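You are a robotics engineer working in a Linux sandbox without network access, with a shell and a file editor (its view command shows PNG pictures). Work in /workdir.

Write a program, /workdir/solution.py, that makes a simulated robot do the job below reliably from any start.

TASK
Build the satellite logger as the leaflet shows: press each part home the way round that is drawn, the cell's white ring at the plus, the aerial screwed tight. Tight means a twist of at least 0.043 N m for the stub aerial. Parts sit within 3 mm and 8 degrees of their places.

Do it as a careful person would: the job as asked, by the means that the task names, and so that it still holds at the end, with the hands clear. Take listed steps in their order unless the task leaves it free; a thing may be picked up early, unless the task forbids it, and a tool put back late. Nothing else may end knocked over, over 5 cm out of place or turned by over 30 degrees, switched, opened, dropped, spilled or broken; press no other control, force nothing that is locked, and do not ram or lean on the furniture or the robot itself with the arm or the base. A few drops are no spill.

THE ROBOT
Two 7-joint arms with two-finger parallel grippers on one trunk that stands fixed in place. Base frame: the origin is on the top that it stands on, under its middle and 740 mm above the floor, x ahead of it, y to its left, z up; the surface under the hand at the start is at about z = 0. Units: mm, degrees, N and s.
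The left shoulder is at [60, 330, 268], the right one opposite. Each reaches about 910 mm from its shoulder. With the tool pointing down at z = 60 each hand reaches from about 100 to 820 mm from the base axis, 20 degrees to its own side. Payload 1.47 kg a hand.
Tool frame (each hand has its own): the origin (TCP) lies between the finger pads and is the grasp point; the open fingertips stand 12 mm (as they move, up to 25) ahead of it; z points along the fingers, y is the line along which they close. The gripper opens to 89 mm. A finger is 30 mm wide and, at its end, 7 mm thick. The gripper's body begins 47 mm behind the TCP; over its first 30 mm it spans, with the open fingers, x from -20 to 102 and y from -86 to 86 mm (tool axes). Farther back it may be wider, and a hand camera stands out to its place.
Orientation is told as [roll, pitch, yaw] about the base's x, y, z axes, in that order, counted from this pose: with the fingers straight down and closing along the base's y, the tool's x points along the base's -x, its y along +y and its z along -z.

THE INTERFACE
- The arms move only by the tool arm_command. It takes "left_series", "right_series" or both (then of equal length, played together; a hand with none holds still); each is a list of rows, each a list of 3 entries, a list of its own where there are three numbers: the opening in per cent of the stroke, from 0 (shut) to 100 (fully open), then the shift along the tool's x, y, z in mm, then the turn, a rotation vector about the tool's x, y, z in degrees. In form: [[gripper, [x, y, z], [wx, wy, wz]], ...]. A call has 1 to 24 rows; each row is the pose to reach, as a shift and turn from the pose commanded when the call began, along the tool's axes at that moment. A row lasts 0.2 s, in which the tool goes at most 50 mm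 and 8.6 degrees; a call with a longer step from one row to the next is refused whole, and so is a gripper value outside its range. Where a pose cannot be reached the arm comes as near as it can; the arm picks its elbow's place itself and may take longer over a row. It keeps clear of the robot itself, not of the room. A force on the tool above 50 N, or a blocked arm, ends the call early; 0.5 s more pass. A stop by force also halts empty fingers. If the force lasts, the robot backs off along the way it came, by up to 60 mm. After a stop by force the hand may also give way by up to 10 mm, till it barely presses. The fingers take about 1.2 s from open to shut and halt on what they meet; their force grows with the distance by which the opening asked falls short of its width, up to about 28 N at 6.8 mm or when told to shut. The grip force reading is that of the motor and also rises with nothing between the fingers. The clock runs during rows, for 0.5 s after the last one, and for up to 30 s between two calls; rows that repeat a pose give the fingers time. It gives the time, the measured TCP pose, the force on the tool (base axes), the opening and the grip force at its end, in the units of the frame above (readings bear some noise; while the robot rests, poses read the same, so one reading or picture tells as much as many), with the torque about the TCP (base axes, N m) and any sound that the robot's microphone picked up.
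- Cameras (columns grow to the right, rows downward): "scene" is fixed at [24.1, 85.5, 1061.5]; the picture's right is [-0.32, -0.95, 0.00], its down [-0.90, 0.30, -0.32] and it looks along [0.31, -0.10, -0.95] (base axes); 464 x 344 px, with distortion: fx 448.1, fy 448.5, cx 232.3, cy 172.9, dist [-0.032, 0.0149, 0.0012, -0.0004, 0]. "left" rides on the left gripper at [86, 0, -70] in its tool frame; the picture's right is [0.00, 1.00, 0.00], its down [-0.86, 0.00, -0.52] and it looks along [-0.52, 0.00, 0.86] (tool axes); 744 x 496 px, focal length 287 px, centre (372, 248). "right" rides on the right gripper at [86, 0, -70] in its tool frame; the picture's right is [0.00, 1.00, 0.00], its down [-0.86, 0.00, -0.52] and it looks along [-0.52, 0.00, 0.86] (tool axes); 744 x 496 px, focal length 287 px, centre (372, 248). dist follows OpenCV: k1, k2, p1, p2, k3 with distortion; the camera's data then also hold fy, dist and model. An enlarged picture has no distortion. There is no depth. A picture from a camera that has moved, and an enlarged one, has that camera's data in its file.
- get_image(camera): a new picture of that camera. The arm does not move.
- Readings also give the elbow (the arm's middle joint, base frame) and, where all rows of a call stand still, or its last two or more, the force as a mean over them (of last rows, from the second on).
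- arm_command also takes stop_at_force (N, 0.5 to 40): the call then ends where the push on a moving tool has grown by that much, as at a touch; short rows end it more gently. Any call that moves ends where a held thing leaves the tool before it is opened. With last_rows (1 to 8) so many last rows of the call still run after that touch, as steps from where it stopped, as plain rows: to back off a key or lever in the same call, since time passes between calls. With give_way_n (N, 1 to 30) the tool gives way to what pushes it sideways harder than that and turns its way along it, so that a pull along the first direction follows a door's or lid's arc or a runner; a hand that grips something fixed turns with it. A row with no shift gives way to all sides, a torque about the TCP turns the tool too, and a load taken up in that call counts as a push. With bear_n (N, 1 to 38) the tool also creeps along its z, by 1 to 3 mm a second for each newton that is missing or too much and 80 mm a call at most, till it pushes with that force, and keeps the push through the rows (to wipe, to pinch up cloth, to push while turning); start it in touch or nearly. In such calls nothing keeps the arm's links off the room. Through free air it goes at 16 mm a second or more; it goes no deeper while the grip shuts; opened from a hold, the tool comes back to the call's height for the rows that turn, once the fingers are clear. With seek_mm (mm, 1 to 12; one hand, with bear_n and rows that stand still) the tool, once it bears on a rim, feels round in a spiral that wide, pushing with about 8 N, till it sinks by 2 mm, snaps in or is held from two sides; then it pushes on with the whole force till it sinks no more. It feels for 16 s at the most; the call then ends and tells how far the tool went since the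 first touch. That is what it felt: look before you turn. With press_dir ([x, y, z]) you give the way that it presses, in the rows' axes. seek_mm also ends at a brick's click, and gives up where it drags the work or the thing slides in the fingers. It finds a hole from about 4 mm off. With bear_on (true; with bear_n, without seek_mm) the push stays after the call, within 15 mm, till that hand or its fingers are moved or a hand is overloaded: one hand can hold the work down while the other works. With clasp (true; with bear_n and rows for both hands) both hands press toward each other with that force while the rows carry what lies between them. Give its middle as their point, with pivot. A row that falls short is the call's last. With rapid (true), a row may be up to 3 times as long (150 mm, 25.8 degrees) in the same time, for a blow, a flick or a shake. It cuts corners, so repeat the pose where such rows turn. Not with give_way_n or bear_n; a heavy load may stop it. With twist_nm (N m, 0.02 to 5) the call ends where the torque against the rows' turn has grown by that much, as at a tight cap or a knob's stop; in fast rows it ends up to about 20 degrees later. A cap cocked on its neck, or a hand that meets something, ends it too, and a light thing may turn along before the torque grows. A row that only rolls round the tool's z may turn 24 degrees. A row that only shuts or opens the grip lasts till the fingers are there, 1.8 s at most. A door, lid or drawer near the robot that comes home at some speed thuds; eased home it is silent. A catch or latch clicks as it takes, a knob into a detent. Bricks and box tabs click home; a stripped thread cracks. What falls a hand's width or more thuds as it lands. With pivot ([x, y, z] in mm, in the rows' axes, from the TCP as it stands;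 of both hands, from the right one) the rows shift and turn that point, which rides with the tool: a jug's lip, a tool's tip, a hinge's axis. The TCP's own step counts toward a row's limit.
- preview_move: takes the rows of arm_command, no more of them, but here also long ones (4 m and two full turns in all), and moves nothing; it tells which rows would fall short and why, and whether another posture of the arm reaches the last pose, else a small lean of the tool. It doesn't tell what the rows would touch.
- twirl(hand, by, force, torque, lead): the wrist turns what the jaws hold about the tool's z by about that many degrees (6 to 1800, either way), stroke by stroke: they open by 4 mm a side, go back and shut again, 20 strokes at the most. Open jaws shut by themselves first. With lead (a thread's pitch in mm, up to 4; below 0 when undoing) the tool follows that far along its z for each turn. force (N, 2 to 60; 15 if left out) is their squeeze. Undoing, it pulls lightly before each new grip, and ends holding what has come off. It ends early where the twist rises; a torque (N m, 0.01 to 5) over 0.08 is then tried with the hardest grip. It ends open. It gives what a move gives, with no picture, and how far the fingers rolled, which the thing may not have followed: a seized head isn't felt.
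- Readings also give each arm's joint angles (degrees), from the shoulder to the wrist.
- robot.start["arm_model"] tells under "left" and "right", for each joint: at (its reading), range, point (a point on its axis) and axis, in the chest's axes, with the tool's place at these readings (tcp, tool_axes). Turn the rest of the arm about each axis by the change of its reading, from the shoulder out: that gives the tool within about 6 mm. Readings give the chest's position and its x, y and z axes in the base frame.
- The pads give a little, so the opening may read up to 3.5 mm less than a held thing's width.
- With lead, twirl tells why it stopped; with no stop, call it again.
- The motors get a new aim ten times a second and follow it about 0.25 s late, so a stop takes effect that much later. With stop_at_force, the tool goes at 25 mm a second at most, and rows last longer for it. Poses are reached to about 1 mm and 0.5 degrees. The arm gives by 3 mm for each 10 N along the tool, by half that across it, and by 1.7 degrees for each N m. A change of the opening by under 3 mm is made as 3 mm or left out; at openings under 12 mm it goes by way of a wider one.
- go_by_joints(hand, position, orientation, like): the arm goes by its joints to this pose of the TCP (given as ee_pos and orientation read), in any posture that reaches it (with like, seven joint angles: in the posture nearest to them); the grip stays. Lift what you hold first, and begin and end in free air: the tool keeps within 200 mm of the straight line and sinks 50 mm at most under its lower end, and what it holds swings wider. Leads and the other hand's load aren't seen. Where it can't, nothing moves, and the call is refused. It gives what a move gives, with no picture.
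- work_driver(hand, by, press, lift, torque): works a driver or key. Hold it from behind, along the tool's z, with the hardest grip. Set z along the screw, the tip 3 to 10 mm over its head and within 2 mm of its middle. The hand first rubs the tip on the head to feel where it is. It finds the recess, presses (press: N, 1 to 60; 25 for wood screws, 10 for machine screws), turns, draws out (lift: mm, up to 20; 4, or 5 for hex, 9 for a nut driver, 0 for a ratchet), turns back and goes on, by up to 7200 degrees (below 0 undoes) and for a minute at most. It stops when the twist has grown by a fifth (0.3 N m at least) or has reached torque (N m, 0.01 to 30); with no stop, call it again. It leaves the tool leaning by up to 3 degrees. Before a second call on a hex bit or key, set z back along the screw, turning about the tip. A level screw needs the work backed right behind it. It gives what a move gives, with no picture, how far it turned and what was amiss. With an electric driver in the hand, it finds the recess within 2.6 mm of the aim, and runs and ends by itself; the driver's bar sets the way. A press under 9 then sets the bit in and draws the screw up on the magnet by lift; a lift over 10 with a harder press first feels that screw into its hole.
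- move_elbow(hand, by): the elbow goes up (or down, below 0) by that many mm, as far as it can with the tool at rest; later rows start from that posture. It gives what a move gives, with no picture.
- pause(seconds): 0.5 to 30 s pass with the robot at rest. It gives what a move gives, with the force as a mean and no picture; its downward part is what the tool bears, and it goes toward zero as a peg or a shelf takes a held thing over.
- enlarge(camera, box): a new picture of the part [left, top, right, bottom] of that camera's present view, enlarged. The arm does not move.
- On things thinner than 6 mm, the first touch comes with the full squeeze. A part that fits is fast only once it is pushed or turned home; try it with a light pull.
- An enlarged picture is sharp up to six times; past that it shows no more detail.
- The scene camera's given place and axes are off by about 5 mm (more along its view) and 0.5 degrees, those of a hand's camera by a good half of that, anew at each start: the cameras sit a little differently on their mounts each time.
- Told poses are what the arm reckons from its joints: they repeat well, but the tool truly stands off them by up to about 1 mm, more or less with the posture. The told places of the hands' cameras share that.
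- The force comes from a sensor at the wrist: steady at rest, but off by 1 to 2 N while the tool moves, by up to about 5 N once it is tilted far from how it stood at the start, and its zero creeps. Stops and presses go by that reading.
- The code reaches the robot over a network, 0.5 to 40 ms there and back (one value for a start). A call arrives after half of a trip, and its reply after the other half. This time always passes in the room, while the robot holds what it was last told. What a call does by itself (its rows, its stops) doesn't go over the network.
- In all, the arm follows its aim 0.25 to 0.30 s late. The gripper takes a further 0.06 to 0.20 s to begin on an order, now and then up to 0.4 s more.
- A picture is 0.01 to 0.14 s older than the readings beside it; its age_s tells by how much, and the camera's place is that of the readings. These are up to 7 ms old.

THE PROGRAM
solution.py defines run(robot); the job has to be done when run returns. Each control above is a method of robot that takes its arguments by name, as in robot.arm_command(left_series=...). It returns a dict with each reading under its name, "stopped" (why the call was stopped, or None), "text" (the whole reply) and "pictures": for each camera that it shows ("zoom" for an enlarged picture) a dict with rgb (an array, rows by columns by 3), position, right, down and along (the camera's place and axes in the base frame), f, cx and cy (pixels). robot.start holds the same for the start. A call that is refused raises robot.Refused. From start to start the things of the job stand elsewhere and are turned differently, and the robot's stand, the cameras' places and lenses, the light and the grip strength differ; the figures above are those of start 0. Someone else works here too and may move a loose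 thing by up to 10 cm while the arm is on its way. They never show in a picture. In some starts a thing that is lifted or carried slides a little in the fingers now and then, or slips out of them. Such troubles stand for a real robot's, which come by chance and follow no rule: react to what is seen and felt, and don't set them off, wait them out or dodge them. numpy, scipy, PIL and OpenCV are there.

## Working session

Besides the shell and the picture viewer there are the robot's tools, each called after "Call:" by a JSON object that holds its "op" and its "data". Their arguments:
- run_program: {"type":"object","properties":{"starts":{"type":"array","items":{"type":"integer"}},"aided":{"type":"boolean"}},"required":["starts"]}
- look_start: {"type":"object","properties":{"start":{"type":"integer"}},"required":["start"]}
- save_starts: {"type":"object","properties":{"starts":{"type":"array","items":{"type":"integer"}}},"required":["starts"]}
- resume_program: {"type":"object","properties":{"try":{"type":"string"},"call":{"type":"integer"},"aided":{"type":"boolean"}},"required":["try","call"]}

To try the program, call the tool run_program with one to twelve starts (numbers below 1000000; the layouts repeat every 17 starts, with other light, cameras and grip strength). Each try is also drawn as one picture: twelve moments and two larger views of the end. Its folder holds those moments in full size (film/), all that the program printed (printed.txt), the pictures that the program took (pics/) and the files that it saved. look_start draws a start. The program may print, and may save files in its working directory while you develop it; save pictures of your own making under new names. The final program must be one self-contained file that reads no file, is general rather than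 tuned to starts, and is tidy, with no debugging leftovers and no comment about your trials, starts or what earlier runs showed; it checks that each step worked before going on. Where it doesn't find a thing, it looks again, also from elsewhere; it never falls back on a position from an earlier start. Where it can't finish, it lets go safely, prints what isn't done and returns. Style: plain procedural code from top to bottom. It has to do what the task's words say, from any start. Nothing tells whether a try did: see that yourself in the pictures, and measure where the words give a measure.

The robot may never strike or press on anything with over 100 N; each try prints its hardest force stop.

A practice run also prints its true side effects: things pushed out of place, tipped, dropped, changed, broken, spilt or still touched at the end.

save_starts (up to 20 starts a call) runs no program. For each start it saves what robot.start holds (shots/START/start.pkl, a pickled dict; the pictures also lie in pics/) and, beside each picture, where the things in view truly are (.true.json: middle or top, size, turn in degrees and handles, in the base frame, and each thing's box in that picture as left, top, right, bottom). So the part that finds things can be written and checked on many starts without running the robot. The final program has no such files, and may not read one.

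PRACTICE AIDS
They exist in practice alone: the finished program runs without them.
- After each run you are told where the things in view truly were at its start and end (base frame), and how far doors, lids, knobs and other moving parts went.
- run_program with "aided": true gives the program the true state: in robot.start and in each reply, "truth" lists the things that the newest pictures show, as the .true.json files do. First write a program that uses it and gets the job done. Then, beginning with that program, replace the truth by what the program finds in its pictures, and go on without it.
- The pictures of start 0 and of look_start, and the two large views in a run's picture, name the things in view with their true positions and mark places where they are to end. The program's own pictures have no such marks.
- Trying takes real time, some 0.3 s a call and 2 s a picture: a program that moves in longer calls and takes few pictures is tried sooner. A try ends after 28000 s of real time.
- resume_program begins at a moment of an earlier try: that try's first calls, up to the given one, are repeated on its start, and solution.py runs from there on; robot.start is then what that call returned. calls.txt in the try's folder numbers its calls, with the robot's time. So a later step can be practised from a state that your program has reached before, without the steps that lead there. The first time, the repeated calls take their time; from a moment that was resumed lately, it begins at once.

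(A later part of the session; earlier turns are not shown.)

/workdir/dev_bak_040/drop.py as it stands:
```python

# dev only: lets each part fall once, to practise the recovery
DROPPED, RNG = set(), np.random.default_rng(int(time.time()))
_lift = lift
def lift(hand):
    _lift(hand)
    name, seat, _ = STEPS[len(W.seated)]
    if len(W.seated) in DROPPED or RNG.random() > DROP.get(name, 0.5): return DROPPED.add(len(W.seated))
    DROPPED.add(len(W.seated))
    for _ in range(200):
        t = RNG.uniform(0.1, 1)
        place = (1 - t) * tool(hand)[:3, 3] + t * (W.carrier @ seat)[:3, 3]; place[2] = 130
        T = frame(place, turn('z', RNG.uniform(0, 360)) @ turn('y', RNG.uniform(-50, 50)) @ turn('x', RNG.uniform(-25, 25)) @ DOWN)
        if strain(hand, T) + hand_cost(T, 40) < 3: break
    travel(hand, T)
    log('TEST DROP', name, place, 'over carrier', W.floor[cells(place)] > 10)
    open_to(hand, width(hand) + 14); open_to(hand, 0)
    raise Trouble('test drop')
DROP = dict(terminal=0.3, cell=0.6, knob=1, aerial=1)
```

```bash
cd /workdir; cat dev/eye.py dev/world.py
```

```text
# ---------------------------------------------------------------- looking

CAMERA = frame([86, 0, -70], np.array([[0, -0.8562, -0.5166], [1, 0, 0], [0, -0.5166, 0.8562]]))
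FOCAL, PICTURE = 287.3, np.array([744, 496])


def take_picture(hand, point=None, radius=None):
    """A picture of the hand's camera, enlarged round a point if one is given, with the hand's pose and fingers."""
    if point is None:
        picture = call("get_image", camera=hand)["pictures"][hand]
    else:
        local = apply(np.linalg.inv(tool(hand) @ CAMERA @ W.correction[hand]), point)
        half = np.clip(radius * FOCAL / local[2], 42, 248) * np.array([1.5, 1])
        low = np.clip(PICTURE / 2 + FOCAL * local[:2] / local[2] - half, 0, PICTURE - 2 * half)
        picture = call("enlarge", camera=hand, box=np.r_[low, low + 2 * half].astype(int).tolist())["pictures"]["zoom"]
    return dict(picture, hand=hand, fingers=(gripper(round(width(hand))), tool(hand)))


def picture_from(hand, T, point=None, radius=None):
    """A picture from a tool pose, with empty fingers opened out of the way."""
    travel(hand, T)
    if width(hand) < 85 and not holds(hand):
        open_to(hand, 89)
    return take_picture(hand, point, radius)


def view_of(picture):
    hand = picture["hand"]
    return make_view(picture, W.correction[hand], W.gain[hand], W.mat, [picture["fingers"]])


def look(hand, point, radius):
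    return view_of(take_picture(hand, point, radius))


def viewpoint(point, yaw, offset):
    """Tool pose, fingers down, that puts a point at an offset from the camera along the tool's axes."""
    R = turn("z", yaw) @ DOWN
    return frame(point - R @ (CAMERA[:3, 3] + offset), R)


def view_cost(hand, T, point):
    """Cost of a viewpoint: the arm's strain, and what stands in the hand's way or in the line of sight."""
    sight = np.linspace(point + 10 * UP, apply(T, CAMERA[:3, 3]), 40)
    index = cells(sight)
    hiding = (W.fixed[index] > sight[:, 2]) | (W.loose[index] > sight[:, 2].clip(point[2] + 55))
    cost = 2 * hiding.any() + 15 * hiding.mean() + 3 * hand_cost(shifted(T, -15 * UP), 89)
    return cost + strain(hand, T) if cost < np.inf else cost


def look_closely(point, radius):
    """Three enlarged views of a place from different sides; each time from other sides than the last."""
    options, best = [], (np.inf,)
    for hand, yaw, height, ahead, aside in product(HANDS, range(0, 360, 30), (200, 260, 330), (0, -0.25), (0, -0.35, 0.35, -0.6, 0.6)):
        offsets = height * (np.array([[-0.09, -0.4, 1], [-0.47, 0, 1], [-0.09, 0.4, 1]]) + [ahead, aside, 0])
        repeats = sum(np.linalg.norm(point - earlier) < 25 and abs((yaw - side + 180) % 360 - 180) < 70 for earlier, side in W.looks)
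        turning = angle_between(tool(hand)[:3, 0], -turn("z", yaw)[:, 0]) / 900 + 0.3 * (hand != W.active)
        options.append((height / 150 - 2 * ahead + 1.5 * abs(aside) + 0.6 * repeats + turning, hand, yaw, offsets))
    for cost, hand, yaw, offsets in sorted(options, key=lambda option: option[0]):
        poses = [viewpoint(point, yaw, offset) for offset in offsets]
        for T in poses:
            cost += view_cost(hand, T, point) / 3 if cost < best[0] else 0
        if cost < best[0]:
            best = cost, hand, yaw, poses
    if best[0] == np.inf:
        raise Trouble("no hand can look at it")
    _, hand, yaw, poses = best
    W.looks.append((point, yaw))
    return [view_of(picture_from(hand, T, point, radius)) for T in poses]


# ---------------------------------------------------------------- the workplace

def find_mat(views):
    """The mat's rough pose. What is not blue counts little against it, since an arm may stand in between."""
    for view in views:
        view.maps["mat"] = likeness(view, "mat").clip(-0.15)
    return search(MAT, views, np.array([330.0, 0, 0]), [turn("z", yaw) for yaw in range(-16, 17, 2)], (0,), 5, 260)[0][1]


def survey_pictures():
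    """Pictures of the whole table, each half by the hand on its side; each time from other places than the last."""
    pictures, (height, offset) = [], ((240, 0), (275, 45), (215, -45))[len(W.contrasts) % 3]
    for hand in (W.active, other(W.active)):
        for ahead, aside in ((400, 120), (400, 370), (270, 370), (250, 120)):
            place = [ahead + abs(offset) / 2, W.mat[1, 3] + SIDE[hand] * aside + offset, height]
            poses = [pointing_down(place, yaw) for yaw in (180, 150, 210, 120, 240)]
            pictures += [picture_from(hand, T) for T in [T for T in poses if strain(hand, T) + hand_cost(T, 89) < 3][:1]]
    return pictures


def nearest_views(views, point, count):
    """The views that see a point from nearest by, past the fingers."""
    able = [view for view in views if inside(view, project(view, point)[0], 15) and not blocked(view, point[None], view.blockers)[0]]
    return sorted(able, key=lambda view: np.linalg.norm(view.pose[:3, 3] - point))[:count]


def find_carrier(views):
    """The carrier's rough pose; once it is known, it is taken to have turned by less than a right angle since."""
    middle = shifted(W.mat, (BOARD_TOP - 1.6) * UP)[:3, 3]
    turns = [R for R in (turn("z", yaw) for yaw in range(0, 360, 5)) if W.carrier is None or R[:, 0] @ W.carrier[:3, 0] > 0]
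    views = nearest_views(views, middle, 3)
    score, T = search(CARRIER_ROUGH, views, middle, turns, (0,), 3, 190)[0]
    if score < 6000:
        raise Trouble("the carrier board is not in sight")
    return polish(CARRIER_ROUGH, T, views, (2, 2, 0, 0, 0, 2))


def align_print(view, T, reach):
    """The carrier's pose shifted, by up to reach (mm), so that its white print lies on the view's bright lines."""
    grey, scale = view.rgb.astype(np.float32).mean(2), view.f / project(view, T[:3, 3])[1]
    lines = cv2.GaussianBlur((grey - cv2.GaussianBlur(grey, (0, 0), 2 * scale)).clip(0, 40), (0, 0), 0.7 * scale)
    marks = CARRIER.faces[(CARRIER.colours[CARRIER.faces[:, 7].astype(int)] == "silk") & (CARRIER.faces[:, 5] > 0), :3]
    across = np.arange(-reach, reach + 1.0)
    shifts = np.array(np.meshgrid(across, across, across[1::2] * 0.7)).reshape(3, -1).T
    pixels = project(view, apply(T, marks) + shifts[:, None])[0]
    return shifted(T, shifts[(sample(lines, pixels) * inside(view, pixels)).sum(1).argmax()])


def calibrate(hand):
    """Correct the place of a hand's camera, and the carrier's pose, from three views of the carrier."""
    middle, views = W.carrier[:3, 3], []
    for yaw in (90, 180, 270):
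        travel(hand, viewpoint(middle, bearing(hand, middle) + SIDE[hand] * yaw, [-55, 0, 205]))
        views.append(look(hand, middle, 120))
    seen = [align_print(view, W.carrier, 10) for view in views]

    def errors(values):
        correction, carrier = nudge(np.eye(4), values[:6]), nudge(W.carrier, values[6:])
        gaps = [step_between(carrier, view.told @ correction @ np.linalg.inv(view.pose) @ T) for view, T in zip(views, seen)]
        return np.r_[np.ravel(gaps * np.array([4, 4, 4, 400, 400, 400])), values[:6] / [2.5, 2.5, 6, 0.005, 0.005, 0.005],
                     (carrier[2, 3] - BOARD_TOP) / 0.3, carrier[2, :2] / 0.003]

    for reaches in ((2, 2, 1.5, 1, 1, 0.6), (1.5, 1, 1, 0.6)):
        seen, shares = zip(*(refine(CARRIER, T, [view], reaches, (5, 5, 5, 2, 2, 2)) for view, T in zip(views, seen)))
        values = least_squares(errors, np.zeros(12), loss="cauchy", f_scale=2).x
        correction, carrier = nudge(np.eye(4), values[:6]), nudge(W.carrier, values[6:])
        seen = [view.pose @ np.linalg.inv(view.told @ correction) @ carrier for view in views]
    if np.median(shares) < 0.45:
        raise Trouble("the carrier board does not show clearly")
    W.correction[hand], W.carrier = correction, carrier
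    W.calibrated.append(hand)


def sight_carrier(view, blockers):
    """Note the carrier's pose as one view shows it; tells whether it is about where it was."""
    blockers = blockers + [(part, W.carrier @ seat) for part, seat in W.seated]
    T, share = max((refine(CARRIER, start, [view], (2, 2, 1.5, 1, 0.6, 0.6), (2, 2, 0.7, 0.1, 0.1, 1), blockers=blockers)
                    for start in (W.carrier, align_print(view, W.carrier, 8))), key=lambda result: result[1])
    log('carrier', sb(W.carrier, T), share)
    if share > 0.42:
        ray = view.pose[:3, 2] / view.pose[2, 2]
        W.carrier = frame(T[:3, 3] + ray * (BOARD_TOP - T[2, 3]), turn("z", np.degrees(np.arctan2(T[1, 0], T[0, 0]))))
    return share > 0.42


def find_leaflet(views):
    """The pose of the middle of the leaflet's foot, by the nearest long, dark line behind the mat."""
    area = window(apply(W.mat, [180, 0, 0]), 380)
    lines = 0
    for view in views:
        grey = view.rgb.astype(np.float32).mean(2)
        lines += from_above(view, (cv2.GaussianBlur(grey, (0, 0), 2) - cv2.GaussianBlur(grey, (0, 0), 0.7)).clip(-6, 6), area, 0)
    trials = np.array(list(product(range(159, 205), range(-120, 121, 20), np.arange(-4, 4.1, 0.5))))
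    poses = [W.mat @ frame([ahead, aside, 0], turn("z", yaw)) for ahead, aside, yaw in trials]
    spots = np.array([apply(T, np.outer(np.arange(-205, 206, 5), [0, 1, 0])) for T in poses]) - GRID[area][0, 0]
    strengths = sample(lines, spots[..., 1::-1]).mean(1)
    return poses[np.argmax(strengths / strengths.max() - 0.02 * trials[:, 0])]


def survey():
    """Look over the table and map it anew; the first time, also calibrate the cameras."""
    pictures, W.views, W.taken = survey_pictures(), [], []
    if W.carrier is None:
        W.gain = {hand: white_balance([picture["rgb"] for picture in pictures if picture["hand"] == hand]) for hand in HANDS}
        W.mat = find_mat([view_of(picture) for picture in pictures])
    seen = find_carrier([view_of(picture) for picture in pictures])
    if W.carrier is None or np.linalg.norm(step_between(W.carrier, seen) * [1, 1, 0, 0, 0, 120]) > 7:
        W.carrier = seen
    map_fixed_things()
    for hand in (W.active, other(W.active)):
        if hand not in W.calibrated:
            calibrate(hand)
    W.mat = refine(MAT, W.mat, [view_of(picture) for picture in pictures], (16, 12, 8, 5, 3, 2), (30, 30, 0.01, 0.01, 0.01, 5),
                   blockers=[(CARRIER_FOOT, W.carrier)])[0]
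    W.views = [view_of(picture) for picture in pictures]
    if not W.contrasts:
        W.leaflet = find_leaflet(W.views)
    map_fixed_things()
    W.contrasts.append(blended(lambda view, area: over_floor(view, contrast(view), area, 7)))
    map_cloth(W.views, window(W.mat[:3, 3], 620))
    map_low_things(W.views, window(W.mat[:3, 3], 620), 4)
    for place in sightings(PARTS["aerial"], False)[:1]:
        W.loose[window(place, 8)] = place[2] + 32
    log('survey', W.mat[:3, 3], W.carrier[:3, 3], W.leaflet[:3, 3])


# ---------------------------------------------------------------- the workplace as height maps of 1 mm cells

CORNER = np.array([-250, -950])
CELLS = (1050, 1900)
TALL = 50
GRID = np.dstack([*(np.indices(CELLS) + CORNER[:, None, None]), np.zeros(CELLS)]).astype(np.float32)


def cells(points):
    index = (points[..., :2] - CORNER + 0.5).astype(int)
    return index[..., 0].clip(0, CELLS[0] - 1), index[..., 1].clip(0, CELLS[1] - 1)


def window(place, radius):
    """The cells of a square round a place."""
    low, high = cells(np.asarray(place) - radius), cells(np.asarray(place) + radius)
    return np.s_[low[0]:high[0], low[1]:high[1]]


def grown(image, radius):
    return cv2.dilate(image, cv2.getStructuringElement(cv2.MORPH_ELLIPSE, (2 * radius + 1,) * 2))


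def filled(shape, pixels):
    """Mask of the convex outline round some array positions (column, row)."""
    outline = cv2.convexHull(np.round(pixels.clip(-9999, 9999) * 16).astype(np.int32))
    return cv2.fillConvexPoly(np.zeros(shape, np.uint8), outline, 1, shift=4)


def footprint(points, margin):
    """A window of cells, and the mask in it of the outline round the points."""
    area = window(points.mean(0), np.ptp(points[:, :2], axis=0).max() + margin)
    mask = filled(GRID[area].shape[:2], (points - GRID[area][0, 0])[:, 1::-1])
    return area, grown(mask, margin) > 0


def stamp(heights, model, T, margin=0):
    for solid in model.solids:
        corners = apply(T, np.vstack(corners_of(solid)))
        area, mask = footprint(corners, margin)
        heights[area] = np.maximum(heights[area], mask * corners[:, 2].max())


def map_fixed_things():
    """Heights of the mat, the leaflet, the walls, the shelf, the robot's feet and the carrier with what sits on it."""
    ahead, aside, _ = np.moveaxis(apply(np.linalg.inv(W.mat), GRID), -1, 0)
    W.floor = MAT_TOP * (within_mat(W.mat, GRID) > 0)
    behind, along, _ = np.moveaxis(apply(np.linalg.inv(W.leaflet), GRID), -1, 0)
    heights = np.maximum(W.floor, (behind * 1.37).clip(0, 265) * (np.abs(along) < 235))
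    heights[(aside < -670) | (ahead > 390) | ((aside > 565) & (ahead > 45))] = 700
    for x, y, radius, height in ROBOT_FEET:
        heights = np.maximum(heights, height * (np.hypot(GRID[..., 0] - x, GRID[..., 1] - y) < radius))
    W.fixed = heights.astype(np.float32)
    if W.carrier is not None:
        stamp(W.fixed, CARRIER_FOOT, W.carrier, 1)
        area, mask = footprint(apply(W.carrier, CARRIER_FOOT.hull), 1)
        W.floor[area][mask] = BOARD_TOP
        for part, T in [(CARRIER, np.eye(4))] + W.seated:
            stamp(W.fixed, part, W.carrier @ T)


ROBOT_FEET = [(60, 330, 66, 16), (60, 330, 50, 200), (60, -330, 66, 16), (60, -330, 50, 200), (0, 0, 60, 700)]


def from_above(view, image, area, height):
    """What an image of the view shows on a level plane, cell by cell; 0 where it shows nothing."""
    camera = np.array([[view.f, 0, view.centre[0]], [0, view.f, view.centre[1]], [0, 0, 1]]) @ view.pose[:3, :3].T
    homography = camera @ np.c_[[0, 1, 0], [1, 0, 0], GRID[area][0, 0] + height * UP - view.pose[:3, 3]]
    return cv2.warpPerspective(image, homography, GRID[area].shape[1::-1], flags=cv2.INTER_LINEAR | cv2.WARP_INVERSE_MAP)


def silhouette(model, T, view, margin):
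    """Mask of the model in the view, grown by a margin (mm)."""
    mask = np.zeros(view.rgb.shape[:2], np.uint8)
    for solid in model.solids:
        mask |= filled(mask.shape, project(view, apply(T, np.vstack(corners_of(solid))))[0])
    return grown(mask, int(margin * view.f / max(project(view, T[:3, 3])[1], 50))) > 0


def carve(views, images, area, levels):
    """Heights up to which two views or more show something (1) and none shows past it (-50)."""
    heights, images = np.zeros(GRID[area].shape[:2], np.float32), np.array(images, np.float32)
    for level, following in zip(levels, levels[1:]):
        votes = sum(from_above(view, image, area, level) for view, image in zip(views, images))
        solid = cv2.morphologyEx((votes > 1.5).astype(np.uint8), cv2.MORPH_OPEN, np.ones((5, 5))) > 0
        heights[solid & ((grown(heights, int(following - level)) == level) | (level < 32))] = following
    return heights


def known(view, ignored=()):
    """Mask of what says nothing about loose things: the fingers, the carrier, the flat label."""
    things = view.blockers + [(CARRIER_ROUGH, W.carrier), (CARRIER_FOOT, W.carrier), (LABEL, W.mat), *ignored]
    return np.any([silhouette(model, T, view, 1.5) for model, T in things], axis=0)


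def map_low_things(views, area, step, ignored=()):
    """Heights of the parts and nests that lie about: space is taken where no view sees the floor through it."""
    images = [np.select([known(view, ignored), likeness(view, "floor") < 0], [0, 1], -50) for view in views]
    heights = np.minimum(carve(views, images, area, np.arange(step, 33, step)), W.floor[area] + 22) * (W.fixed[area] <= MAT_TOP)
    W.loose[area] = np.where(W.loose[area] > TALL, W.loose[area], heights)


def map_cloth(views, area):
    """Heights of a heap of cloth; its black folds say nothing."""
    images = [np.select([known(view) | (likeness(view, "black") > 0), likeness(view, "cloth") > 0], [0, 1], -50) for view in views]
    heights = carve(views, images, area, np.arange(16, 160, 10))
    W.loose[area] = heights * (heights > TALL) * (GRID[area][..., 0] > 130) * (W.fixed[area] <= MAT_TOP)
```

```bash
cd /workdir; cat dev/mot.py dev/dbg.py dev/drop.py
```

```text
# ---------------------------------------------------------------- room for the hand and the arm

CRUISE = 130.0
ARM_RADII = np.array([112, 85, 65, 60, 60, 60, 60, 50, 50])
AROUND = np.array([[0, 0, -1]] + [[np.cos(a), np.sin(a), -0.3] for a in np.arange(8) * np.pi / 4])


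class Trouble(Exception):
    """A step went wrong in a way that a new attempt may mend."""


class Lost(Exception):
    """The job cannot be finished."""


@cache
def gripper(opening):
    """A model of the fingers, with points on their tips and all over the hand."""
    solids = gripper_solids(opening)
    fingers, body = build(solids[:6], 50), build(solids[4:], 8)
    near = build(solids[:4], 2.5).edges[:, :3]
    fingers.tips = near[near[:, 2] > fingertip(opening) - 12]
    fingers.points = np.vstack([near, body.edges[:, :3], body.faces[:, :3]])
    return fingers


def crowding(points):
    """Cost of where each set of points lies: infinite in fixed things, high in loose ones."""
    index = cells(points)
    room = (points[..., 2] - W.fixed[index]).min(-1)
    sunk = (W.loose[index] - points[..., 2]).clip(0)
    return np.where(room < 0.6, np.inf, np.exp(-room.clip(0) / 0.8)) + np.interp(sunk.max(-1), (0, 10, 100), (0, 6, 16)) + 0.006 * sunk.clip(0, 10).sum(-1)


def limbs(hand, q):
    """The middles of balls that cover the arm from the elbow to the hand, and from its foot to the elbow."""
    T, J, places = forward(hand, q)
    shoulder = places[0] + np.outer([-45, 45], J[3:, 1])
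    return (np.vstack([np.linspace(places[3], places[4], 5), apply(T, np.outer((-110, -150, -200, -250), UP))]),
            np.vstack([np.linspace(places[0] * [1, 1, 0], places[0], 8), shoulder, np.linspace(places[0], places[2], 6)]), T)


def other(hand):
    return HANDS[hand == "left"]


def arm_cost(hand, q):
    """Cost of the arm's nearness to the other one; infinite where it touches that, itself or a fixed thing."""
    outer, inner, T = limbs(hand, q)
    others_outer, others_inner, _ = W.parked[other(hand)]
    points, inner = outer[:, None] + ARM_RADII[:, None, None] * AROUND, np.vstack([inner, others_inner])
    apart = min(cdist(np.vstack([outer, T[:3, 3]]), others_outer).min() - 190, cdist(outer, others_inner).min() - 110)
    room = (cdist(apply(T, gripper(40).points[::5]), inner) - np.where(inner[:, 2] > 200, 95, 55)).min()
    off_trunk = np.hypot(outer[:, 0], outer[:, 1]).min() - 128
    if min(apart, room, off_trunk) < 0 or (points[..., 2] < W.fixed[cells(points)]).any():
        return np.inf
    return 3 * np.exp(-apart / 30) + 1.5 * np.exp(-room / 15) + 3 * np.exp(-off_trunk / 15)


def joint_margins(hand, q):
    low, high = np.transpose(W.robot.start["arm_model"][hand]["range"])
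    return np.r_[q - low, high - q]


def strain(hand, T):
    """Cost of the arm's posture at a tool pose; infinite where it is out of reach or touches something."""
    q = posture(hand, T)
    if q is None:
        return np.inf
    margins = np.r_[joint_margins(hand, q), q[3] - 25, abs(q[5]) - 5]
    if margins.min() < 4:
        return np.inf
    cost = np.exp(-margins / 7).sum() + (q[4] / 170) ** 2 + (max(q[1], 0) / 70) ** 2 + (max(abs(q[0] - 10) - 70, 0) / 15) ** 2
    return cost + arm_cost(hand, q) + likeness_cost(T, W.barred[hand], 60, 120)


def likeness_cost(T, poses, reach, lever):
    """Cost of being near poses that have failed; a turn counts by the way that it makes at the lever's end."""
    return sum(3 * np.exp(-np.linalg.norm(step_between(T, pose) * np.repeat([1, lever], 3)) / reach) for pose in poses)


# ---------------------------------------------------------------- moving

def command(hand, steps, **options):
    rows = [[W.opening[hand] / 0.888, list(step[:3]), list(np.degrees(step[3:]))] for step in steps]
    return call("arm_command", **{hand + "_series": rows}, **options)


def keep_still(hand, rows=2, **options):
    return command(hand, np.zeros((rows, 6)), **options)


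def move(hand, T, stride=40.0, **options):
    """Go straight to a tool pose; tells why it stopped, if it did."""
    step = step_between(tool(hand), T)
    count = int(max(np.linalg.norm(step[:3]) / stride, np.degrees(np.linalg.norm(step[3:])) / 7)) + 1
    stopped = command(hand, np.linspace(0, step, count + 1)[1:25], **options)["stopped"]
    return stopped or (move(hand, T, stride, **options) if count > 24 else None)


def shift(hand, by, **options):
    return move(hand, shifted(tool(hand), by), **options)


def settle(hand, T):
    """Go to a tool pose and work off what friction in the joints leaves over."""
    stopped = move(hand, T, stride=3, stop_at_force=10)
    for _ in range(4):
        error = step_between(tool(hand), T)
        if stopped or np.linalg.norm(error * [1, 1, 1, 30, 30, 30]) < 0.4:
            break
        stopped = command(hand, [0.6 * error])["stopped"]
    if stopped or np.linalg.norm(tool(hand)[:3, 3] - T[:3, 3]) > 2.5:
        raise Trouble("the hand did not get to its place")


def open_to(hand, opening):
    W.opening[hand] = min(opening, 88.8)
    keep_still(hand)


def width(hand):
    return W.readings[hand + "_width"]


def holds(hand):
    return W.opening[hand] == 0 and width(hand) > 4


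def force(hand):
    return np.array(W.readings[hand + "_wrist_force"], float)


def hover(hand, T, height):
    """The pose at a height from which the hand gets to T most freely: straight down, along its fingers or towards its arm's foot."""
    back, outward = -T[:3, 2] * [1, 1, 0], unit((T[:3, 3] - [60, 330 * SIDE[hand], 0]) * [1, 1, 0])
    points = apply(T, gripper(round(W.opening[hand] or 30)).points)
    ways = [aside + max(0, height - T[2, 3]) * UP for aside in (0 * UP, 80 * back, 160 * back, 50 * outward, 100 * outward)]
    return shifted(T, min(ways, key=lambda way: strain(hand, shifted(T, way)) + np.hypot(*way[:2]) / 60
                          + crowding(points + np.outer((0.2, 0.4, 0.7, 1), way)[:, None]).mean()))


def sweep_is_clear(hand, first, last):
    """Whether the hand, with what it may hold, and the arm stay clear on the way between two postures."""
    if joint_margins(hand, last).min() < 0:
        return False
    for q in np.linspace(first, last, int(np.abs(last - first).max() / 6) + 3)[1:-1]:
        points = apply(forward(hand, q)[0], gripper(round(W.opening[hand] or 30)).points) - 25 * UP
        index = cells(points)
        if (points[:, 2] < np.maximum(W.fixed[index], W.loose[index].clip(45))).any() or arm_cost(hand, q) == np.inf:
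            return False
    return True


def swing(hand, first, last):
    """Go by the joints from one posture to another, in halves where the way is long; tells why it stopped."""
    if np.abs(last - first).max() < 110:
        T = forward(hand, last)[0]
        angles = Rotation.from_matrix(T[:3, :3] @ DOWN).as_euler("xyz", degrees=True)
        try:
            return call("go_by_joints", hand=hand, position=list(T[:3, 3]), orientation=list(angles), like=list(last))["stopped"]
        except W.robot.Refused:
            if np.abs(last - first).max() < 20:
                return "refused"
    return swing(hand, first, (first + last) / 2) or swing(hand, (first + last) / 2, last)


def routes(hand, T):
    """Lists of poses from over the hand to over T: straight across at rising heights, then by way of open places."""
    ends = []
    for height in (CRUISE, 170, 220, 280, 350):
        ends.append([hover(hand, tool(hand), height), hover(hand, T, height)])
        yield ends[-1]
    for (x, y, z), yaw, (first, _), (_, last) in product(((380, 250, 300), (320, 330, 420), (400, 60, 350)), (180, 90, 270), ends[::2], ends[::2]):
        yield [first, pointing_down([x, y * SIDE[hand], z], yaw), last]


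def clear_way(hand, T):
    """The first route to over T on which nothing is in the way, with its postures; None if there is none."""
    for route in routes(hand, T):
        postures = [inverse(hand, route[0], joints(hand))] + [posture(hand, pose) for pose in route[1:]]
        if all(q is not None for q in postures) and all(sweep_is_clear(hand, a, b) for a, b in zip(postures, postures[1:])):
            return route, postures
    return None


def follow(hand, route, postures):
    """Go straight to the first pose of a route, and on by the joints."""
    stopped = np.linalg.norm((route[0] - tool(hand))[:3, 3]) > 5 and move(hand, route[0])
    if stopped or any(swing(hand, first, last) for first, last in zip(postures, postures[1:])):
        raise Trouble("the arm did not get through")


def travel(hand, T):
    """Rise, swing over to above a tool pose, and come down on it. Out of a tight place, first go back the way it came."""
    if hand != W.active:
        park(W.active)
        W.active = hand
    W.barred[hand].append(T)
    way, way_back = clear_way(hand, T), W.way_back.pop(hand, None)
    if way is None and way_back:
        follow(hand, *way_back)
        way = clear_way(hand, T)
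    if way is None:
        raise Trouble("the arm has no way there")
    route, postures = way
    follow(hand, route, postures)
    W.way_back[hand] = route[::-1], postures[::-1]
    if np.linalg.norm((route[-1] - T)[:3, 3]) > 1 and move(hand, T, stop_at_force=10):
        raise Trouble("the hand met something")
    W.barred[hand].pop()


def parking_pose(hand):
    return pointing_down([200, np.clip(480 * SIDE[hand], W.mat[1, 3] - 520, W.mat[1, 3] + 470), 520], 135 * SIDE[hand])


def park(hand):
    travel(hand, parking_pose(hand))
import pickle, time
np.set_printoptions(suppress=True, precision=2, linewidth=200)
NCALL = [0]
PICS = []
def log(*a):
    _print('[%d %.0f]' % (NCALL[0], W.readings.get('t', 0)), *[np.round(x, 2) if isinstance(x, (float, np.floating)) else x for x in a], flush=True, file=LOG)
_print = print
LOG = open('log.txt', 'w')
def print(*a):
    log('PRINT', *a)
    if 'trying again' not in str(a): _print(*a)
def st(h): return 'p %s f %s tq %s w %.1f' % (np.round(tool(h)[:3, 3], 1), np.round(force(h), 1), W.readings[h + '_wrist_torque'], width(h))
def sb(A, B): return np.round(step_between(A, B) * [1, 1, 1, 57.3, 57.3, 57.3], 1)
def extra(r): return ' | '.join(l for l in r['text'].split('\n') if not l.startswith(('left_', 'right_', 'chest', 't:', 'stops so far', 'left joints', 'right joints')))
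_call = call
LAST = []
def call(name, **a):
    try: r = _call(name, **a)
    except W.robot.Refused as e:
        log('   REFUSED', name, str(e)[:400], {k: np.round(v, 0) for k, v in a.items() if k in ('position', 'like')}, joints(a.get('hand', W.active)))
        raise
    NCALL[0] += 1
    e = extra(r) if 'pictures' not in r or not r['pictures'] else ''
    if e or r.get('stopped'): log('   !', name, str(r.get('stopped'))[:110], e[:200] if not r.get('stopped') else '')
    LAST[:] = r.get('truth') or LAST
    return r
_take = take_picture
def take_picture(hand, point=None, radius=None):
    p = _take(hand, point, radius)
    PICS.append(dict({k: v for k, v in p.items() if k not in ('fingers', 'rgb')}, tool=tool(hand), width=width(hand), call=NCALL[0], point=point, truth=[t for t in LAST if 'shirt' not in t['name']], label=getattr(W, 'label', None),
                     jpg=cv2.imencode('.png', p['rgb'])[1]))
    return p
def dump():
    import resource, os
    log('memory', resource.getrusage(resource.RUSAGE_SELF).ru_maxrss // 1024, 'cpu', time.process_time(), os.cpu_count())
    state = {k: v for k, v in vars(W).items() if k in ('mat', 'carrier', 'leaflet', 'correction', 'gain', 'active', 'opening')}
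    state['seated'] = [(p.name, s) for p, s in W.seated]
    state['loose'] = getattr(W, 'loose', np.zeros(1)).astype(np.uint8)
    pickle.dump((state, PICS), open('dump.pkl', 'wb'))

# dev only: lets chosen parts fall several times, to practise the recovery
RNG = np.random.default_rng(int(time.time()))
DROPS = dict(controller=2, knob=3, aerial=1)
STEPS = [s for s in STEPS if s[0] in ('controller', 'encoder', 'knob', 'aerial')]
class Dropped(Exception): pass
def enter(part, plan, held, seat, entry, _enter=enter):
    if not DROPS.get(part.name): return _enter(part, plan, held, seat, entry)
    DROPS[part.name] -= 1; hand = plan.hand
    for _ in range(200):
        t = RNG.uniform(0.0, 0.8)
        place = (1 - t) * tool(hand)[:3, 3] + t * (W.carrier @ seat)[:3, 3] + RNG.normal(size=3) * 40; place[2] = 130
        T = frame(place, turn('z', RNG.uniform(0, 360)) @ turn('y', RNG.uniform(-50, 50)) @ turn('x', RNG.uniform(-25, 25)) @ DOWN)
        if strain(hand, T) + hand_cost(T, 40) < 3: break
    travel(hand, T)
    log('TEST DROP', part.name, place, 'over carrier', W.floor[cells(place)] > 10)
    open_to(hand, width(hand) + 14); open_to(hand, 0)
    raise Trouble('test drop')
def mount(part, seat, entry, _mount=mount):
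    try: _mount(part, seat, entry)
    except Lost as e:
        print('FAILED', part.name, e); W.seated.append((part, seat))
```

```bash
cd /workdir; cat dev/plan.py dev/models.py
```

```text
# ---------------------------------------------------------------- choosing a grasp

FLIP = frame(rotation=turn("z", 180))


def tool_axes(closing, ahead, lean):
    """The tool's axes, closing along one direction and pointing along another, then leant about the first."""
    ahead = Rotation.from_rotvec(lean * closing, degrees=True).apply(unit(ahead - (ahead @ closing) * closing))
    return np.c_[np.cross(closing, ahead), closing, ahead]


def best_grasp(part, solid, R, P, cost_at_goal, stretch=1, skew=0):
    """The best grasp of one of the part's solids with the tool turned by R, which closes along an axis of the part.

    Stretch lets the pads take it nearer its end. Skew turns the fingers about the vertical; their squeeze may bring the part round.
    """
    axis, ahead = np.abs(R[:, 1]).argmax(), R[:, 2]
    across, along = np.delete(np.diag(solid.half), axis, axis=0)
    spots = np.array([a * across * (axis == 2 or not part.round) + b * along for a in np.linspace(-1, 1, 11) for b in np.linspace(-1, 1, 11)])
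    local, size = spots @ R, 2 * solid.half[axis]
    aside, depth = (values.ravel() for values in np.meshgrid(stretch * np.arange(-15, 16, 1.5), np.arange(-6, 13, 0.75)))
    cover = ((15.5 - np.abs(local[:, 0] - aside[:, None])) / 3).clip(0, 1) * ((depth[:, None] - local[:, 2]) / 4).clip(0, 1)
    share = cover.mean(1) + 1e-9
    off_centre = cover @ (local[:, 0] + (solid.middle - part.middle) @ R[:, 0]) / len(spots) / share
    origins = solid.middle + np.outer(aside, R[:, 0]) + np.outer(depth - fingertip(size), ahead)
    cost = np.where(share < 0.15, np.inf, -np.log(share)) + ((off_centre / 12) ** 2 + (aside / 25) ** 2) / stretch + 0.005 * depth
    cost += cost_at_goal(origins[:, None] + gripper(round(size - 2)).tips @ R.T)
    askew = about(solid.middle, Rotation.from_rotvec(skew * P[2, :3], degrees=True).as_matrix())
    span = max(size, 2 * np.abs((part.hull - solid.middle) @ askew[:3, :3] @ R[:, 1]).max()) if skew else size
    options = []
    for opening in np.minimum(span + np.array([5, 9]), 88):
        back = (fingertip(size) - fingertip(opening)) * ahead
        total = cost + crowding(apply(P @ askew, (origins + back)[:, None] + gripper(round(opening)).tips @ R.T)) + 1.5 / max(opening - span, 0.01)
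        options.append(SimpleNamespace(cost=total.min() + abs(skew) / 15, pose=askew @ frame(origins[total.argmin()], R), size=size, opening=opening))
    return min(options, key=lambda option: option.cost)


def hand_cost(T, opening):
    """Cost of the hand at a pose and on its last stretch towards it."""
    points = gripper(round(opening)).points
    return crowding(apply(T, points + [[[0, 0, 0]], [[0, 0, -22]]])).max() + (angle_between(T[:3, 2], -UP) / 60) ** 2


def rests(part, axis):
    """The angles about its x or y axis at which the part rests on a level top."""
    outline = part.hull[:, [1 - axis, 2]] - part.middle[[1 - axis, 2]]
    outline = outline[ConvexHull(outline).vertices]
    angles = []
    for a, b in zip(outline, np.roll(outline, -1, axis=0)):
        along = unit(b - a)
        if min(-a @ along, b @ along) > 0.14 * abs(a @ [along[1], -along[0]]):
            angles.append(np.degrees(np.arctan2(along[1], along[0])) * (1 if axis else -1))
    return angles


def standing(part, R, place):
    """Pose of the part, turned by R, on the floor at a place."""
    return frame(np.r_[place[:2] - (R @ part.middle)[:2], place[2] - (part.hull @ R[2]).min()], R)


def twins(part, P):
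    """The poses in which the part looks the same as in P, as far as they matter for a grasp."""
    if not part.round:
        return [P]
    if abs(P[2, 2]) > 0.9:
        return [P @ frame(rotation=turn("z", yaw)) for yaw in range(0, 180, 30)]
    level = unit(np.cross(UP, P[:3, 2]))
    return [frame(P[:3, 3], np.c_[np.cross(level, P[:3, 2]), level, P[:3, 2]])]


def reaches(P, grasp):
    """Both ways round and with both hands: the cost, the hand and the grasp's pose in the part's frame."""
    for G in (grasp.pose, grasp.pose @ FLIP):
        cost = grasp.cost + hand_cost(P @ G, grasp.opening) + likeness_cost(P @ G, W.failed, 8, 20)
        for hand in HANDS if cost < np.inf else ():
            total = cost + strain(hand, P @ G) + 0.15 * (hand != W.active)
            if total < np.inf:
                yield total, hand, G


def seat_cost(part, hand, T, size):
    """Cost of the hand's pose at the seat; to screw, the wrist needs room to both sides."""
    cost = hand_cost(T, size + 5) + strain(hand, T)
    if part.name == "aerial" and cost < np.inf:
        cost += (posture(hand, T)[6] / 30) ** 2
    return cost


def direct_plans(part, P, seat):
    """Ways to take the part so that it goes into its seat with the fingers pointing down."""
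    lean = 90 * round(seat[2, 0])
    for start in twins(part, P):
        for axis in (1,) if part.round else (0, 1):
            grasp = best_grasp(part, part.grip, tool_axes(np.eye(3)[axis], -UP, lean), start, lambda points: crowding(apply(seat, points)))
            goals = twins(part, seat) + [T @ FLIP for T in twins(part, seat)] if part.round and lean == 0 else [seat]
            for cost, hand, G in reaches(start, grasp):
                ends = [seat_cost(part, hand, goal @ G, grasp.size) for goal in goals]
                yield SimpleNamespace(cost=cost + min(ends), hand=hand, start=start, grasp=G, size=grasp.size,
                                      opening=grasp.opening, goal=goals[np.argmin(ends)], kind="seat")


def free_places(near):
    """Some bare, level places, the nearest to a point first."""
    edges = grown(W.floor.astype(np.uint8), 1) > W.floor
    bare = (np.maximum(W.fixed, W.loose) <= W.floor.clip(0, MAT_TOP)) & ~edges & (GRID[..., 0] > 130) & (within_mat(W.mat, GRID) > -120)
    room = cv2.distanceTransform(bare.astype(np.uint8), cv2.DIST_L2, 5)
    merit = np.where(room > 22, room.clip(0, 42) + W.floor - np.linalg.norm(GRID - near, axis=-1) / 25, -np.inf)
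    places = []
    while merit.max() > -np.inf and len(places) < 10:
        best = np.unravel_index(merit.argmax(), CELLS)
        places.append(GRID[best] + W.floor[best] * UP)
        merit[window(places[-1], 70)] = -np.inf
    return places


def level_cost(points):
    """Cost of each set of points above a bare top at height zero; what reaches below it means letting go higher up."""
    room = points[..., 2].min(-1)
    return np.where(room < -32, np.inf, np.where(room < 0.8, 1.2 - room / 10, np.exp(-room.clip(0) / 0.8)))


def face_down(part, P):
    return part.name in MODULES and P[2, 2] < -0.77


def carries(part, start, rest, R, **options):
    """Ways to take the part with the tool turned by R and to hold it as in rest; a module on its face is taken by its plug."""
    by_plug = face_down(part, start)
    solid = part.solids[1] if by_plug else part.bounds if abs(R[2, 1]) > 0.9 else part.grip
    grasp = best_grasp(part, solid, R, start, lambda tips: level_cost(apply(rest, tips)) + np.where(by_plug & (tips[..., 2].max(1) > -1), np.inf, 0), **options)
    for cost, hand, G in reaches(start, grasp):
        points = apply(rest @ G, gripper(round(grasp.size + 5)).points)
        yield SimpleNamespace(cost=cost + level_cost(points) + (angle_between((rest @ G)[:3, 2], -UP) / 60) ** 2 + 3.5, hand=hand, start=start, grasp=G,
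                              size=grasp.size, opening=grasp.opening, goal=shifted(rest, max(0, 0.8 - points[:, 2].min()) * UP),
                              kind="shift" if options else "turn")


def turnings(part, start, seat):
    """Ways to set the part down nearer upright; a module on its face is let go as soon as it would tip the right way."""
    for axis in (1,) if part.round else (0, 1):
        steep = min(75, np.degrees(np.arctan2(part.bounds.half[1 - axis], part.middle[2])) - 13)
        angles = rests(part, axis) + [steep, -steep, steep - 7, 7 - steep] * int(face_down(part, start))
        for angle in angles if abs(start[2, axis]) < 0.4 else ():
            rest = standing(part, turn("xy"[axis], angle), np.zeros(3))
            for lean in range(-180, 180, 5) if tilt(rest, seat) < tilt(start, seat) - 20 else ():
                R = tool_axes(np.eye(3)[axis], -UP, lean)
                slants = [angle_between(-T[2, :3], R[:, 2]) for T in (start, rest)]
                if max(slants) < 70 and sum(slants) < 125:
                    yield from carries(part, start, rest, R)


def shiftings(part, start):
    """Ways to fetch the part out of a tight place and to set it down as it lies."""
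    rest, standing_rod = standing(part, start[:3, :3], np.zeros(3)), part.round and abs(start[2, 2]) > 0.9
    for axis in (1, 2) if part.round else (0, 1, 2):
        for lean, skew in product(range(-60, 61, 15), (0,) if standing_rod else (0, -20, 20, -40, 40)) if abs(start[2, axis]) < 0.4 else ():
            yield from carries(part, start, rest, tool_axes(np.eye(3)[axis], -start[2, :3], lean), stretch=1 + part.size / 44, skew=skew)


def tilt(P, seat):
    """By how many degrees a part in the pose P is tilted from the way it sits in its seat."""
    return angle_between(P[2, :3], seat[2, :3])


def awkwardness(hand, P, seat):
    """Cost of coming at a part that lies tilted from half way between above and its own top."""
    top = P[:3, :3] @ seat[2, :3]
    if top[2] > 0.95:
        return 0
    closing = unit(np.cross(UP, top + 1e-6))
    ahead = Rotation.from_rotvec(40 * closing, degrees=True).apply(-UP)
    T = frame(P[:3, 3] - 35 * ahead, np.c_[np.cross(closing, ahead), closing, ahead])
    return min(3, *(strain(hand, T @ G) + hand_cost(T @ G, 35) for G in (np.eye(4), FLIP)))


def staged_plans(part, P, seat, takes):
    """The best of these takes, each with places in the open where a hand that can reach the seat takes the part anew."""
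    able = [hand for hand in HANDS if min(strain(hand, pointing_down(seat[:3, 3], yaw)) for yaw in (90, 270)) < 1.5]
    places = [place for place in free_places((P[:3, 3] + seat[:3, 3]) / 2)
              if any(260 < np.hypot(*(place[:2] - [60, 330 * SIDE[hand]])) < 600 for hand in able or HANDS)]
    takes = [(take.cost + tilt(take.goal, seat) / 10 + 5 * W.shifts * (take.kind == "shift"), take) for take in takes]
    for least, take in sorted(takes, key=lambda entry: entry[0])[:5]:
        for rank, place in enumerate(places[:4]):
            for goal in (frame(place, turn("z", yaw)) @ take.goal for yaw in range(0, 360, 30)):
                cost = least + 0.1 * rank + crowding(apply(goal @ take.grasp, gripper(round(take.size + 5)).points))
                if cost < least + 3:
                    cost += strain(take.hand, goal @ take.grasp) + awkwardness(take.hand, goal, seat)
                    yield SimpleNamespace(**{**vars(take), "cost": cost, "goal": goal})


def choose_plan(part, P, seat):
    plans, starts = list(direct_plans(part, P, seat)), twins(part, P)
    if all(plan.cost > 4.5 for plan in plans):
        plans += staged_plans(part, P, seat, (take for start in starts for take in turnings(part, start, seat)))
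    if all(plan.cost > 4.5 + tilt(P, seat) / 10 for plan in plans):
        plans += staged_plans(part, P, seat, (take for start in starts for take in shiftings(part, start)))
    if all(plan.cost == np.inf for plan in plans):
        raise Trouble("no way to grip it")
    return min(plans, key=lambda plan: plan.cost)


# ---------------------------------------------------------------- the kit

MAT_SIZE = (280, 780)
MAT_TOP = 8.0
BOARD_TOP = 31.5
SOCKET_TOP = 9.1
# module: its place on the carrier, the size of its circuit board and the size of its socket
MODULES = {"receiver": (-30, 23, 28, 34, 23.8, 9.4), "controller": (-82, 25, 21, 52, 9.4, 44.2),
           "radio": (66, 7, 22, 32, 9.4, 26.4), "sensor": (20, 13, 17.8, 22, 16.2, 9.4),
           "display": (-22, -39, 35.3, 33.4, 28.9, 9.4), "memory": (-82, -43, 24, 30, 21.3, 9.4),
           "charger": (82, -45, 19.7, 24.3, 18.7, 9.4), "encoder": (32, -41, 22, 30, 9.4, 21.3)}


def carrier_solids():
    solids = [box("navy", 0, 0, 250, 158, -1.6, -0.03, "olive")]
    for x, y, width, depth, socket_width, socket_depth in MODULES.values():
        width, depth = np.ceil([width, depth]) + 1.7
        solids.append(box("white", x, y, socket_width, socket_depth, 0, SOCKET_TOP))
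        for s in (-0.5, 0.5):
            solids += [box("silk", x + s * width, y, 0.7, depth, -0.03, 0.03), box("silk", x, y + s * depth, width, 0.7, -0.03, 0.03)]
    solids += [box("green", x, 65, 19.5, 12.7, 0, SOCKET_TOP) for x in (-112, -66)]
    solids += [box("gold", 104, 21, 9.8, 9.8, 0, 7), rod("gold", 104, 21, 6.4, 7, 13.5), box("grey", 42, 59, 72.6, 25, 0, 2.5)]
    for s in (-1, 1):
        solids.append(box("grey", 42 + 35.4 * s, 59, 1.8, 25, 2.5, 19))
        solids += [box("grey", 42 + 26.2 * s, 59 + y, 16.6, 1.5, 2.5, 14.7) for y in (-11.7, 11.7)]
    return solids


def module_solids(name, colour, fittings, thickness=1.6):
    _, _, width, depth, socket_width, socket_depth = MODULES[name]
    return [box(colour, 0, 0, width, depth, 0, thickness, colour if colour == "cream" else "olive"),
            box("black", 0, 0, socket_width - 4.2, socket_depth - 4.2, -8.3, 0)] + fittings


def part_solids():
    return {
        "terminal": [box("green", 0, 0, 16.9, 12.8, 0, 12.9), box("green", 0, 0, 15.1, 8, -7.5, 0),
                     *[rod("metal", x, 1.55, 3.9, 12.9, 13) for x in (-5.1, 0, 5.1)],
                     *[box("slate", x, -6.45, 3.3, 0.1, 2.85, 7.7) for x in (-5.1, 0, 5.1)]],
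        "cell": [rod("purple", 0, 0, 18.4, -32.2, 24.5), rod("cream", 0, 0, 18.4, 24.5, 31.8)],
        "receiver": module_solids("receiver", "cream", [box("cream", 0, 2, 22, 22, 4, 8, "black", taper=0.82)]),
        "controller": module_solids("controller", "teal", [
            box("metal", 0, 24.1, 8.2, 6.7, 1.1, 4), rod("black", 0, -1.7, 7, 1.1, 2)], 1.1),
        "radio": module_solids("radio", "red", [box("metal", 0, 4.5, 16, 18, 1.6, 4.5, "red")]),
        "sensor": module_solids("sensor", "brown", [
            box("gold", 7.6, 5.2, 2.4, 10, 1.6, 1.7), box("gold", -7.6, -4.6, 2.4, 10, 1.6, 1.7),
            box("gold", 3.2, 7.7, 3.4, 3.4, 1.6, 1.7), box("gold", -3.4, 9.3, 3, 1.5, 1.6, 1.7),
            box("gold", -3, -4.3, 1.5, 3, 1.6, 1.7)]),
        "display": module_solids("display", "blue", [
            box("glass", 0, -0.6, 34.2, 23.5, 0.9, 2.7), box("olive", 0.3, -14, 12.5, 3.4, 0.9, 1.5)], 0.9),
        "memory": module_solids("memory", "purple", [
            box("metal", 0, 5, 15, 15, 1.6, 3.6, "purple"), box("black", 0, -7, 6, 3.5, 1.6, 2.8),
            box("black", 0, 13.7, 11, 2.4, 1.6, 2.8)]),
        "charger": module_solids("charger", "teal", [
            box("metal", 0, -9.2, 6.6, 5.7, 1.6, 4.2), box("black", 4.3, 4.7, 3.6, 5, 1.6, 3)]),
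        "encoder": module_solids("encoder", "yellow", [
            box("metal", 0, 0, 12, 13, 1.6, 7.6), rod("metal", 0, 0, 9.5, 7.6, 11), rod("metal", 0, 0, 6, 11, 23),
            box("black", 0, 10.5, 13, 4.8, 1.6, 5.5)]),
        "knob": [rod("mirror", 0, 0, 15.5, 0, 15.9), rod("slate", 0, 0, 13.6, 15.9, 16)],
        "aerial": [rod("gold", 0, 0, 12.4, 0, 9.2), rod("rubber", 0, 0, 12.2, 9.2, 28), rod("rubber", 0, 0, 12, 27, 54, taper=0.66)]}


def gripper_solids(opening):
    """The pads, the backs of the fingers, and then the rest of the hand, in the tool's frame."""
    tip, gap = fingertip(opening), opening / 2
    return ([box("black", 0, s * (gap + 3.5), 31, 7, tip - 39, tip) for s in (-1, 1)]
            + [box("black", 0, s * (gap + 10), 16, 6, tip - 39, tip - 6) for s in (-1, 1)]
            + [box("black", 0, s * (gap + 19), 32, 30, -60, tip - 35) for s in (-1, 1)]
            + [box("black", 4, 0, 54, max(110, opening + 104), -82, -36), box("black", -8, 0, 104, 110, -150, -80),
               box("black", 92, 0, 40, 34, -110, -78), box("black", 94, 0, 22, 34, -78, -64)])


def fingertip(opening):
    """How far the fingertips stand ahead of the TCP."""
    return np.sqrt(55 ** 2 - (opening / 2 - 8.9) ** 2) - 29.4


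MAT = build([box("mat", 0, 0, *MAT_SIZE, 0, MAT_TOP)], 5)
LABEL = build([box("yellow", -127.5, -329, 14, 85, MAT_TOP - 0.1, MAT_TOP)], 20)
CARRIER = build(carrier_solids(), 1.2)
CARRIER_ROUGH = build([solid for solid in carrier_solids() if solid.colour != "silk"], 2.5)
CARRIER_FITTINGS = build(CARRIER_ROUGH.solids[1:], 20)
CARRIER_FOOT = build([box("black", 0, 0, 266, 172, -BOARD_TOP, -8)], 20)


def make_part(name, solids, held_by=0):
    """A part's model; it is gripped by one of its solids."""
    part = build(solids, 0.7)
    part.name, part.rough, part.grip, part.round = name, build(solids, 1.2), solids[held_by], solids[0].sides > 4
    low, high = part.hull.min(0), part.hull.max(0)
    part.size, part.bounds = (high - low).max(), SimpleNamespace(middle=(low + high) / 2, half=(high - low) / 2)
    part.middle = np.average([solid.middle for solid in solids], axis=0, weights=[solid.half.prod() for solid in solids])
    return part


PARTS = {name: make_part(name, solids, int(name == "aerial")) for name, solids in part_solids().items()}
CUP = build([rod("black", 0, 0, 26.3, 0, 7.3)], 5)
# Other looks of a part, each with the tilt at which it has it: the knob mirrors the bright ceiling with whatever faces up.
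GUISES = [(make_part("aerial", PARTS["aerial"].solids + CUP.solids), 0),
          (make_part("knob", [rod("mirror", 0, 0, 15.5, 0, 15.9, "metal"), PARTS["knob"].solids[1]]), 90),
          (make_part("knob", [rod("metal", 0, 0, 15.5, 0, 15.9, "mirror"), rod("hole", 0, 0, 7.6, -0.1, 0)]), 180)]
# The leaflet's steps: the part, its seat on the carrier, and how far it goes in from its first touch.
STEPS = ([("terminal", frame([x, 65, 9.8]), 7) for x in (-112, -66)]
         + [("cell", frame([42, 59, 12], turn("y", 90)), 10)]
         + [(name, frame([*MODULES[name][:2], 10.6]), 6.8) for name in MODULES]
         + [("knob", frame([*MODULES["encoder"][:2], 22.2]), 9.5), ("aerial", frame([104, 21, 7]), 7.5)])
```

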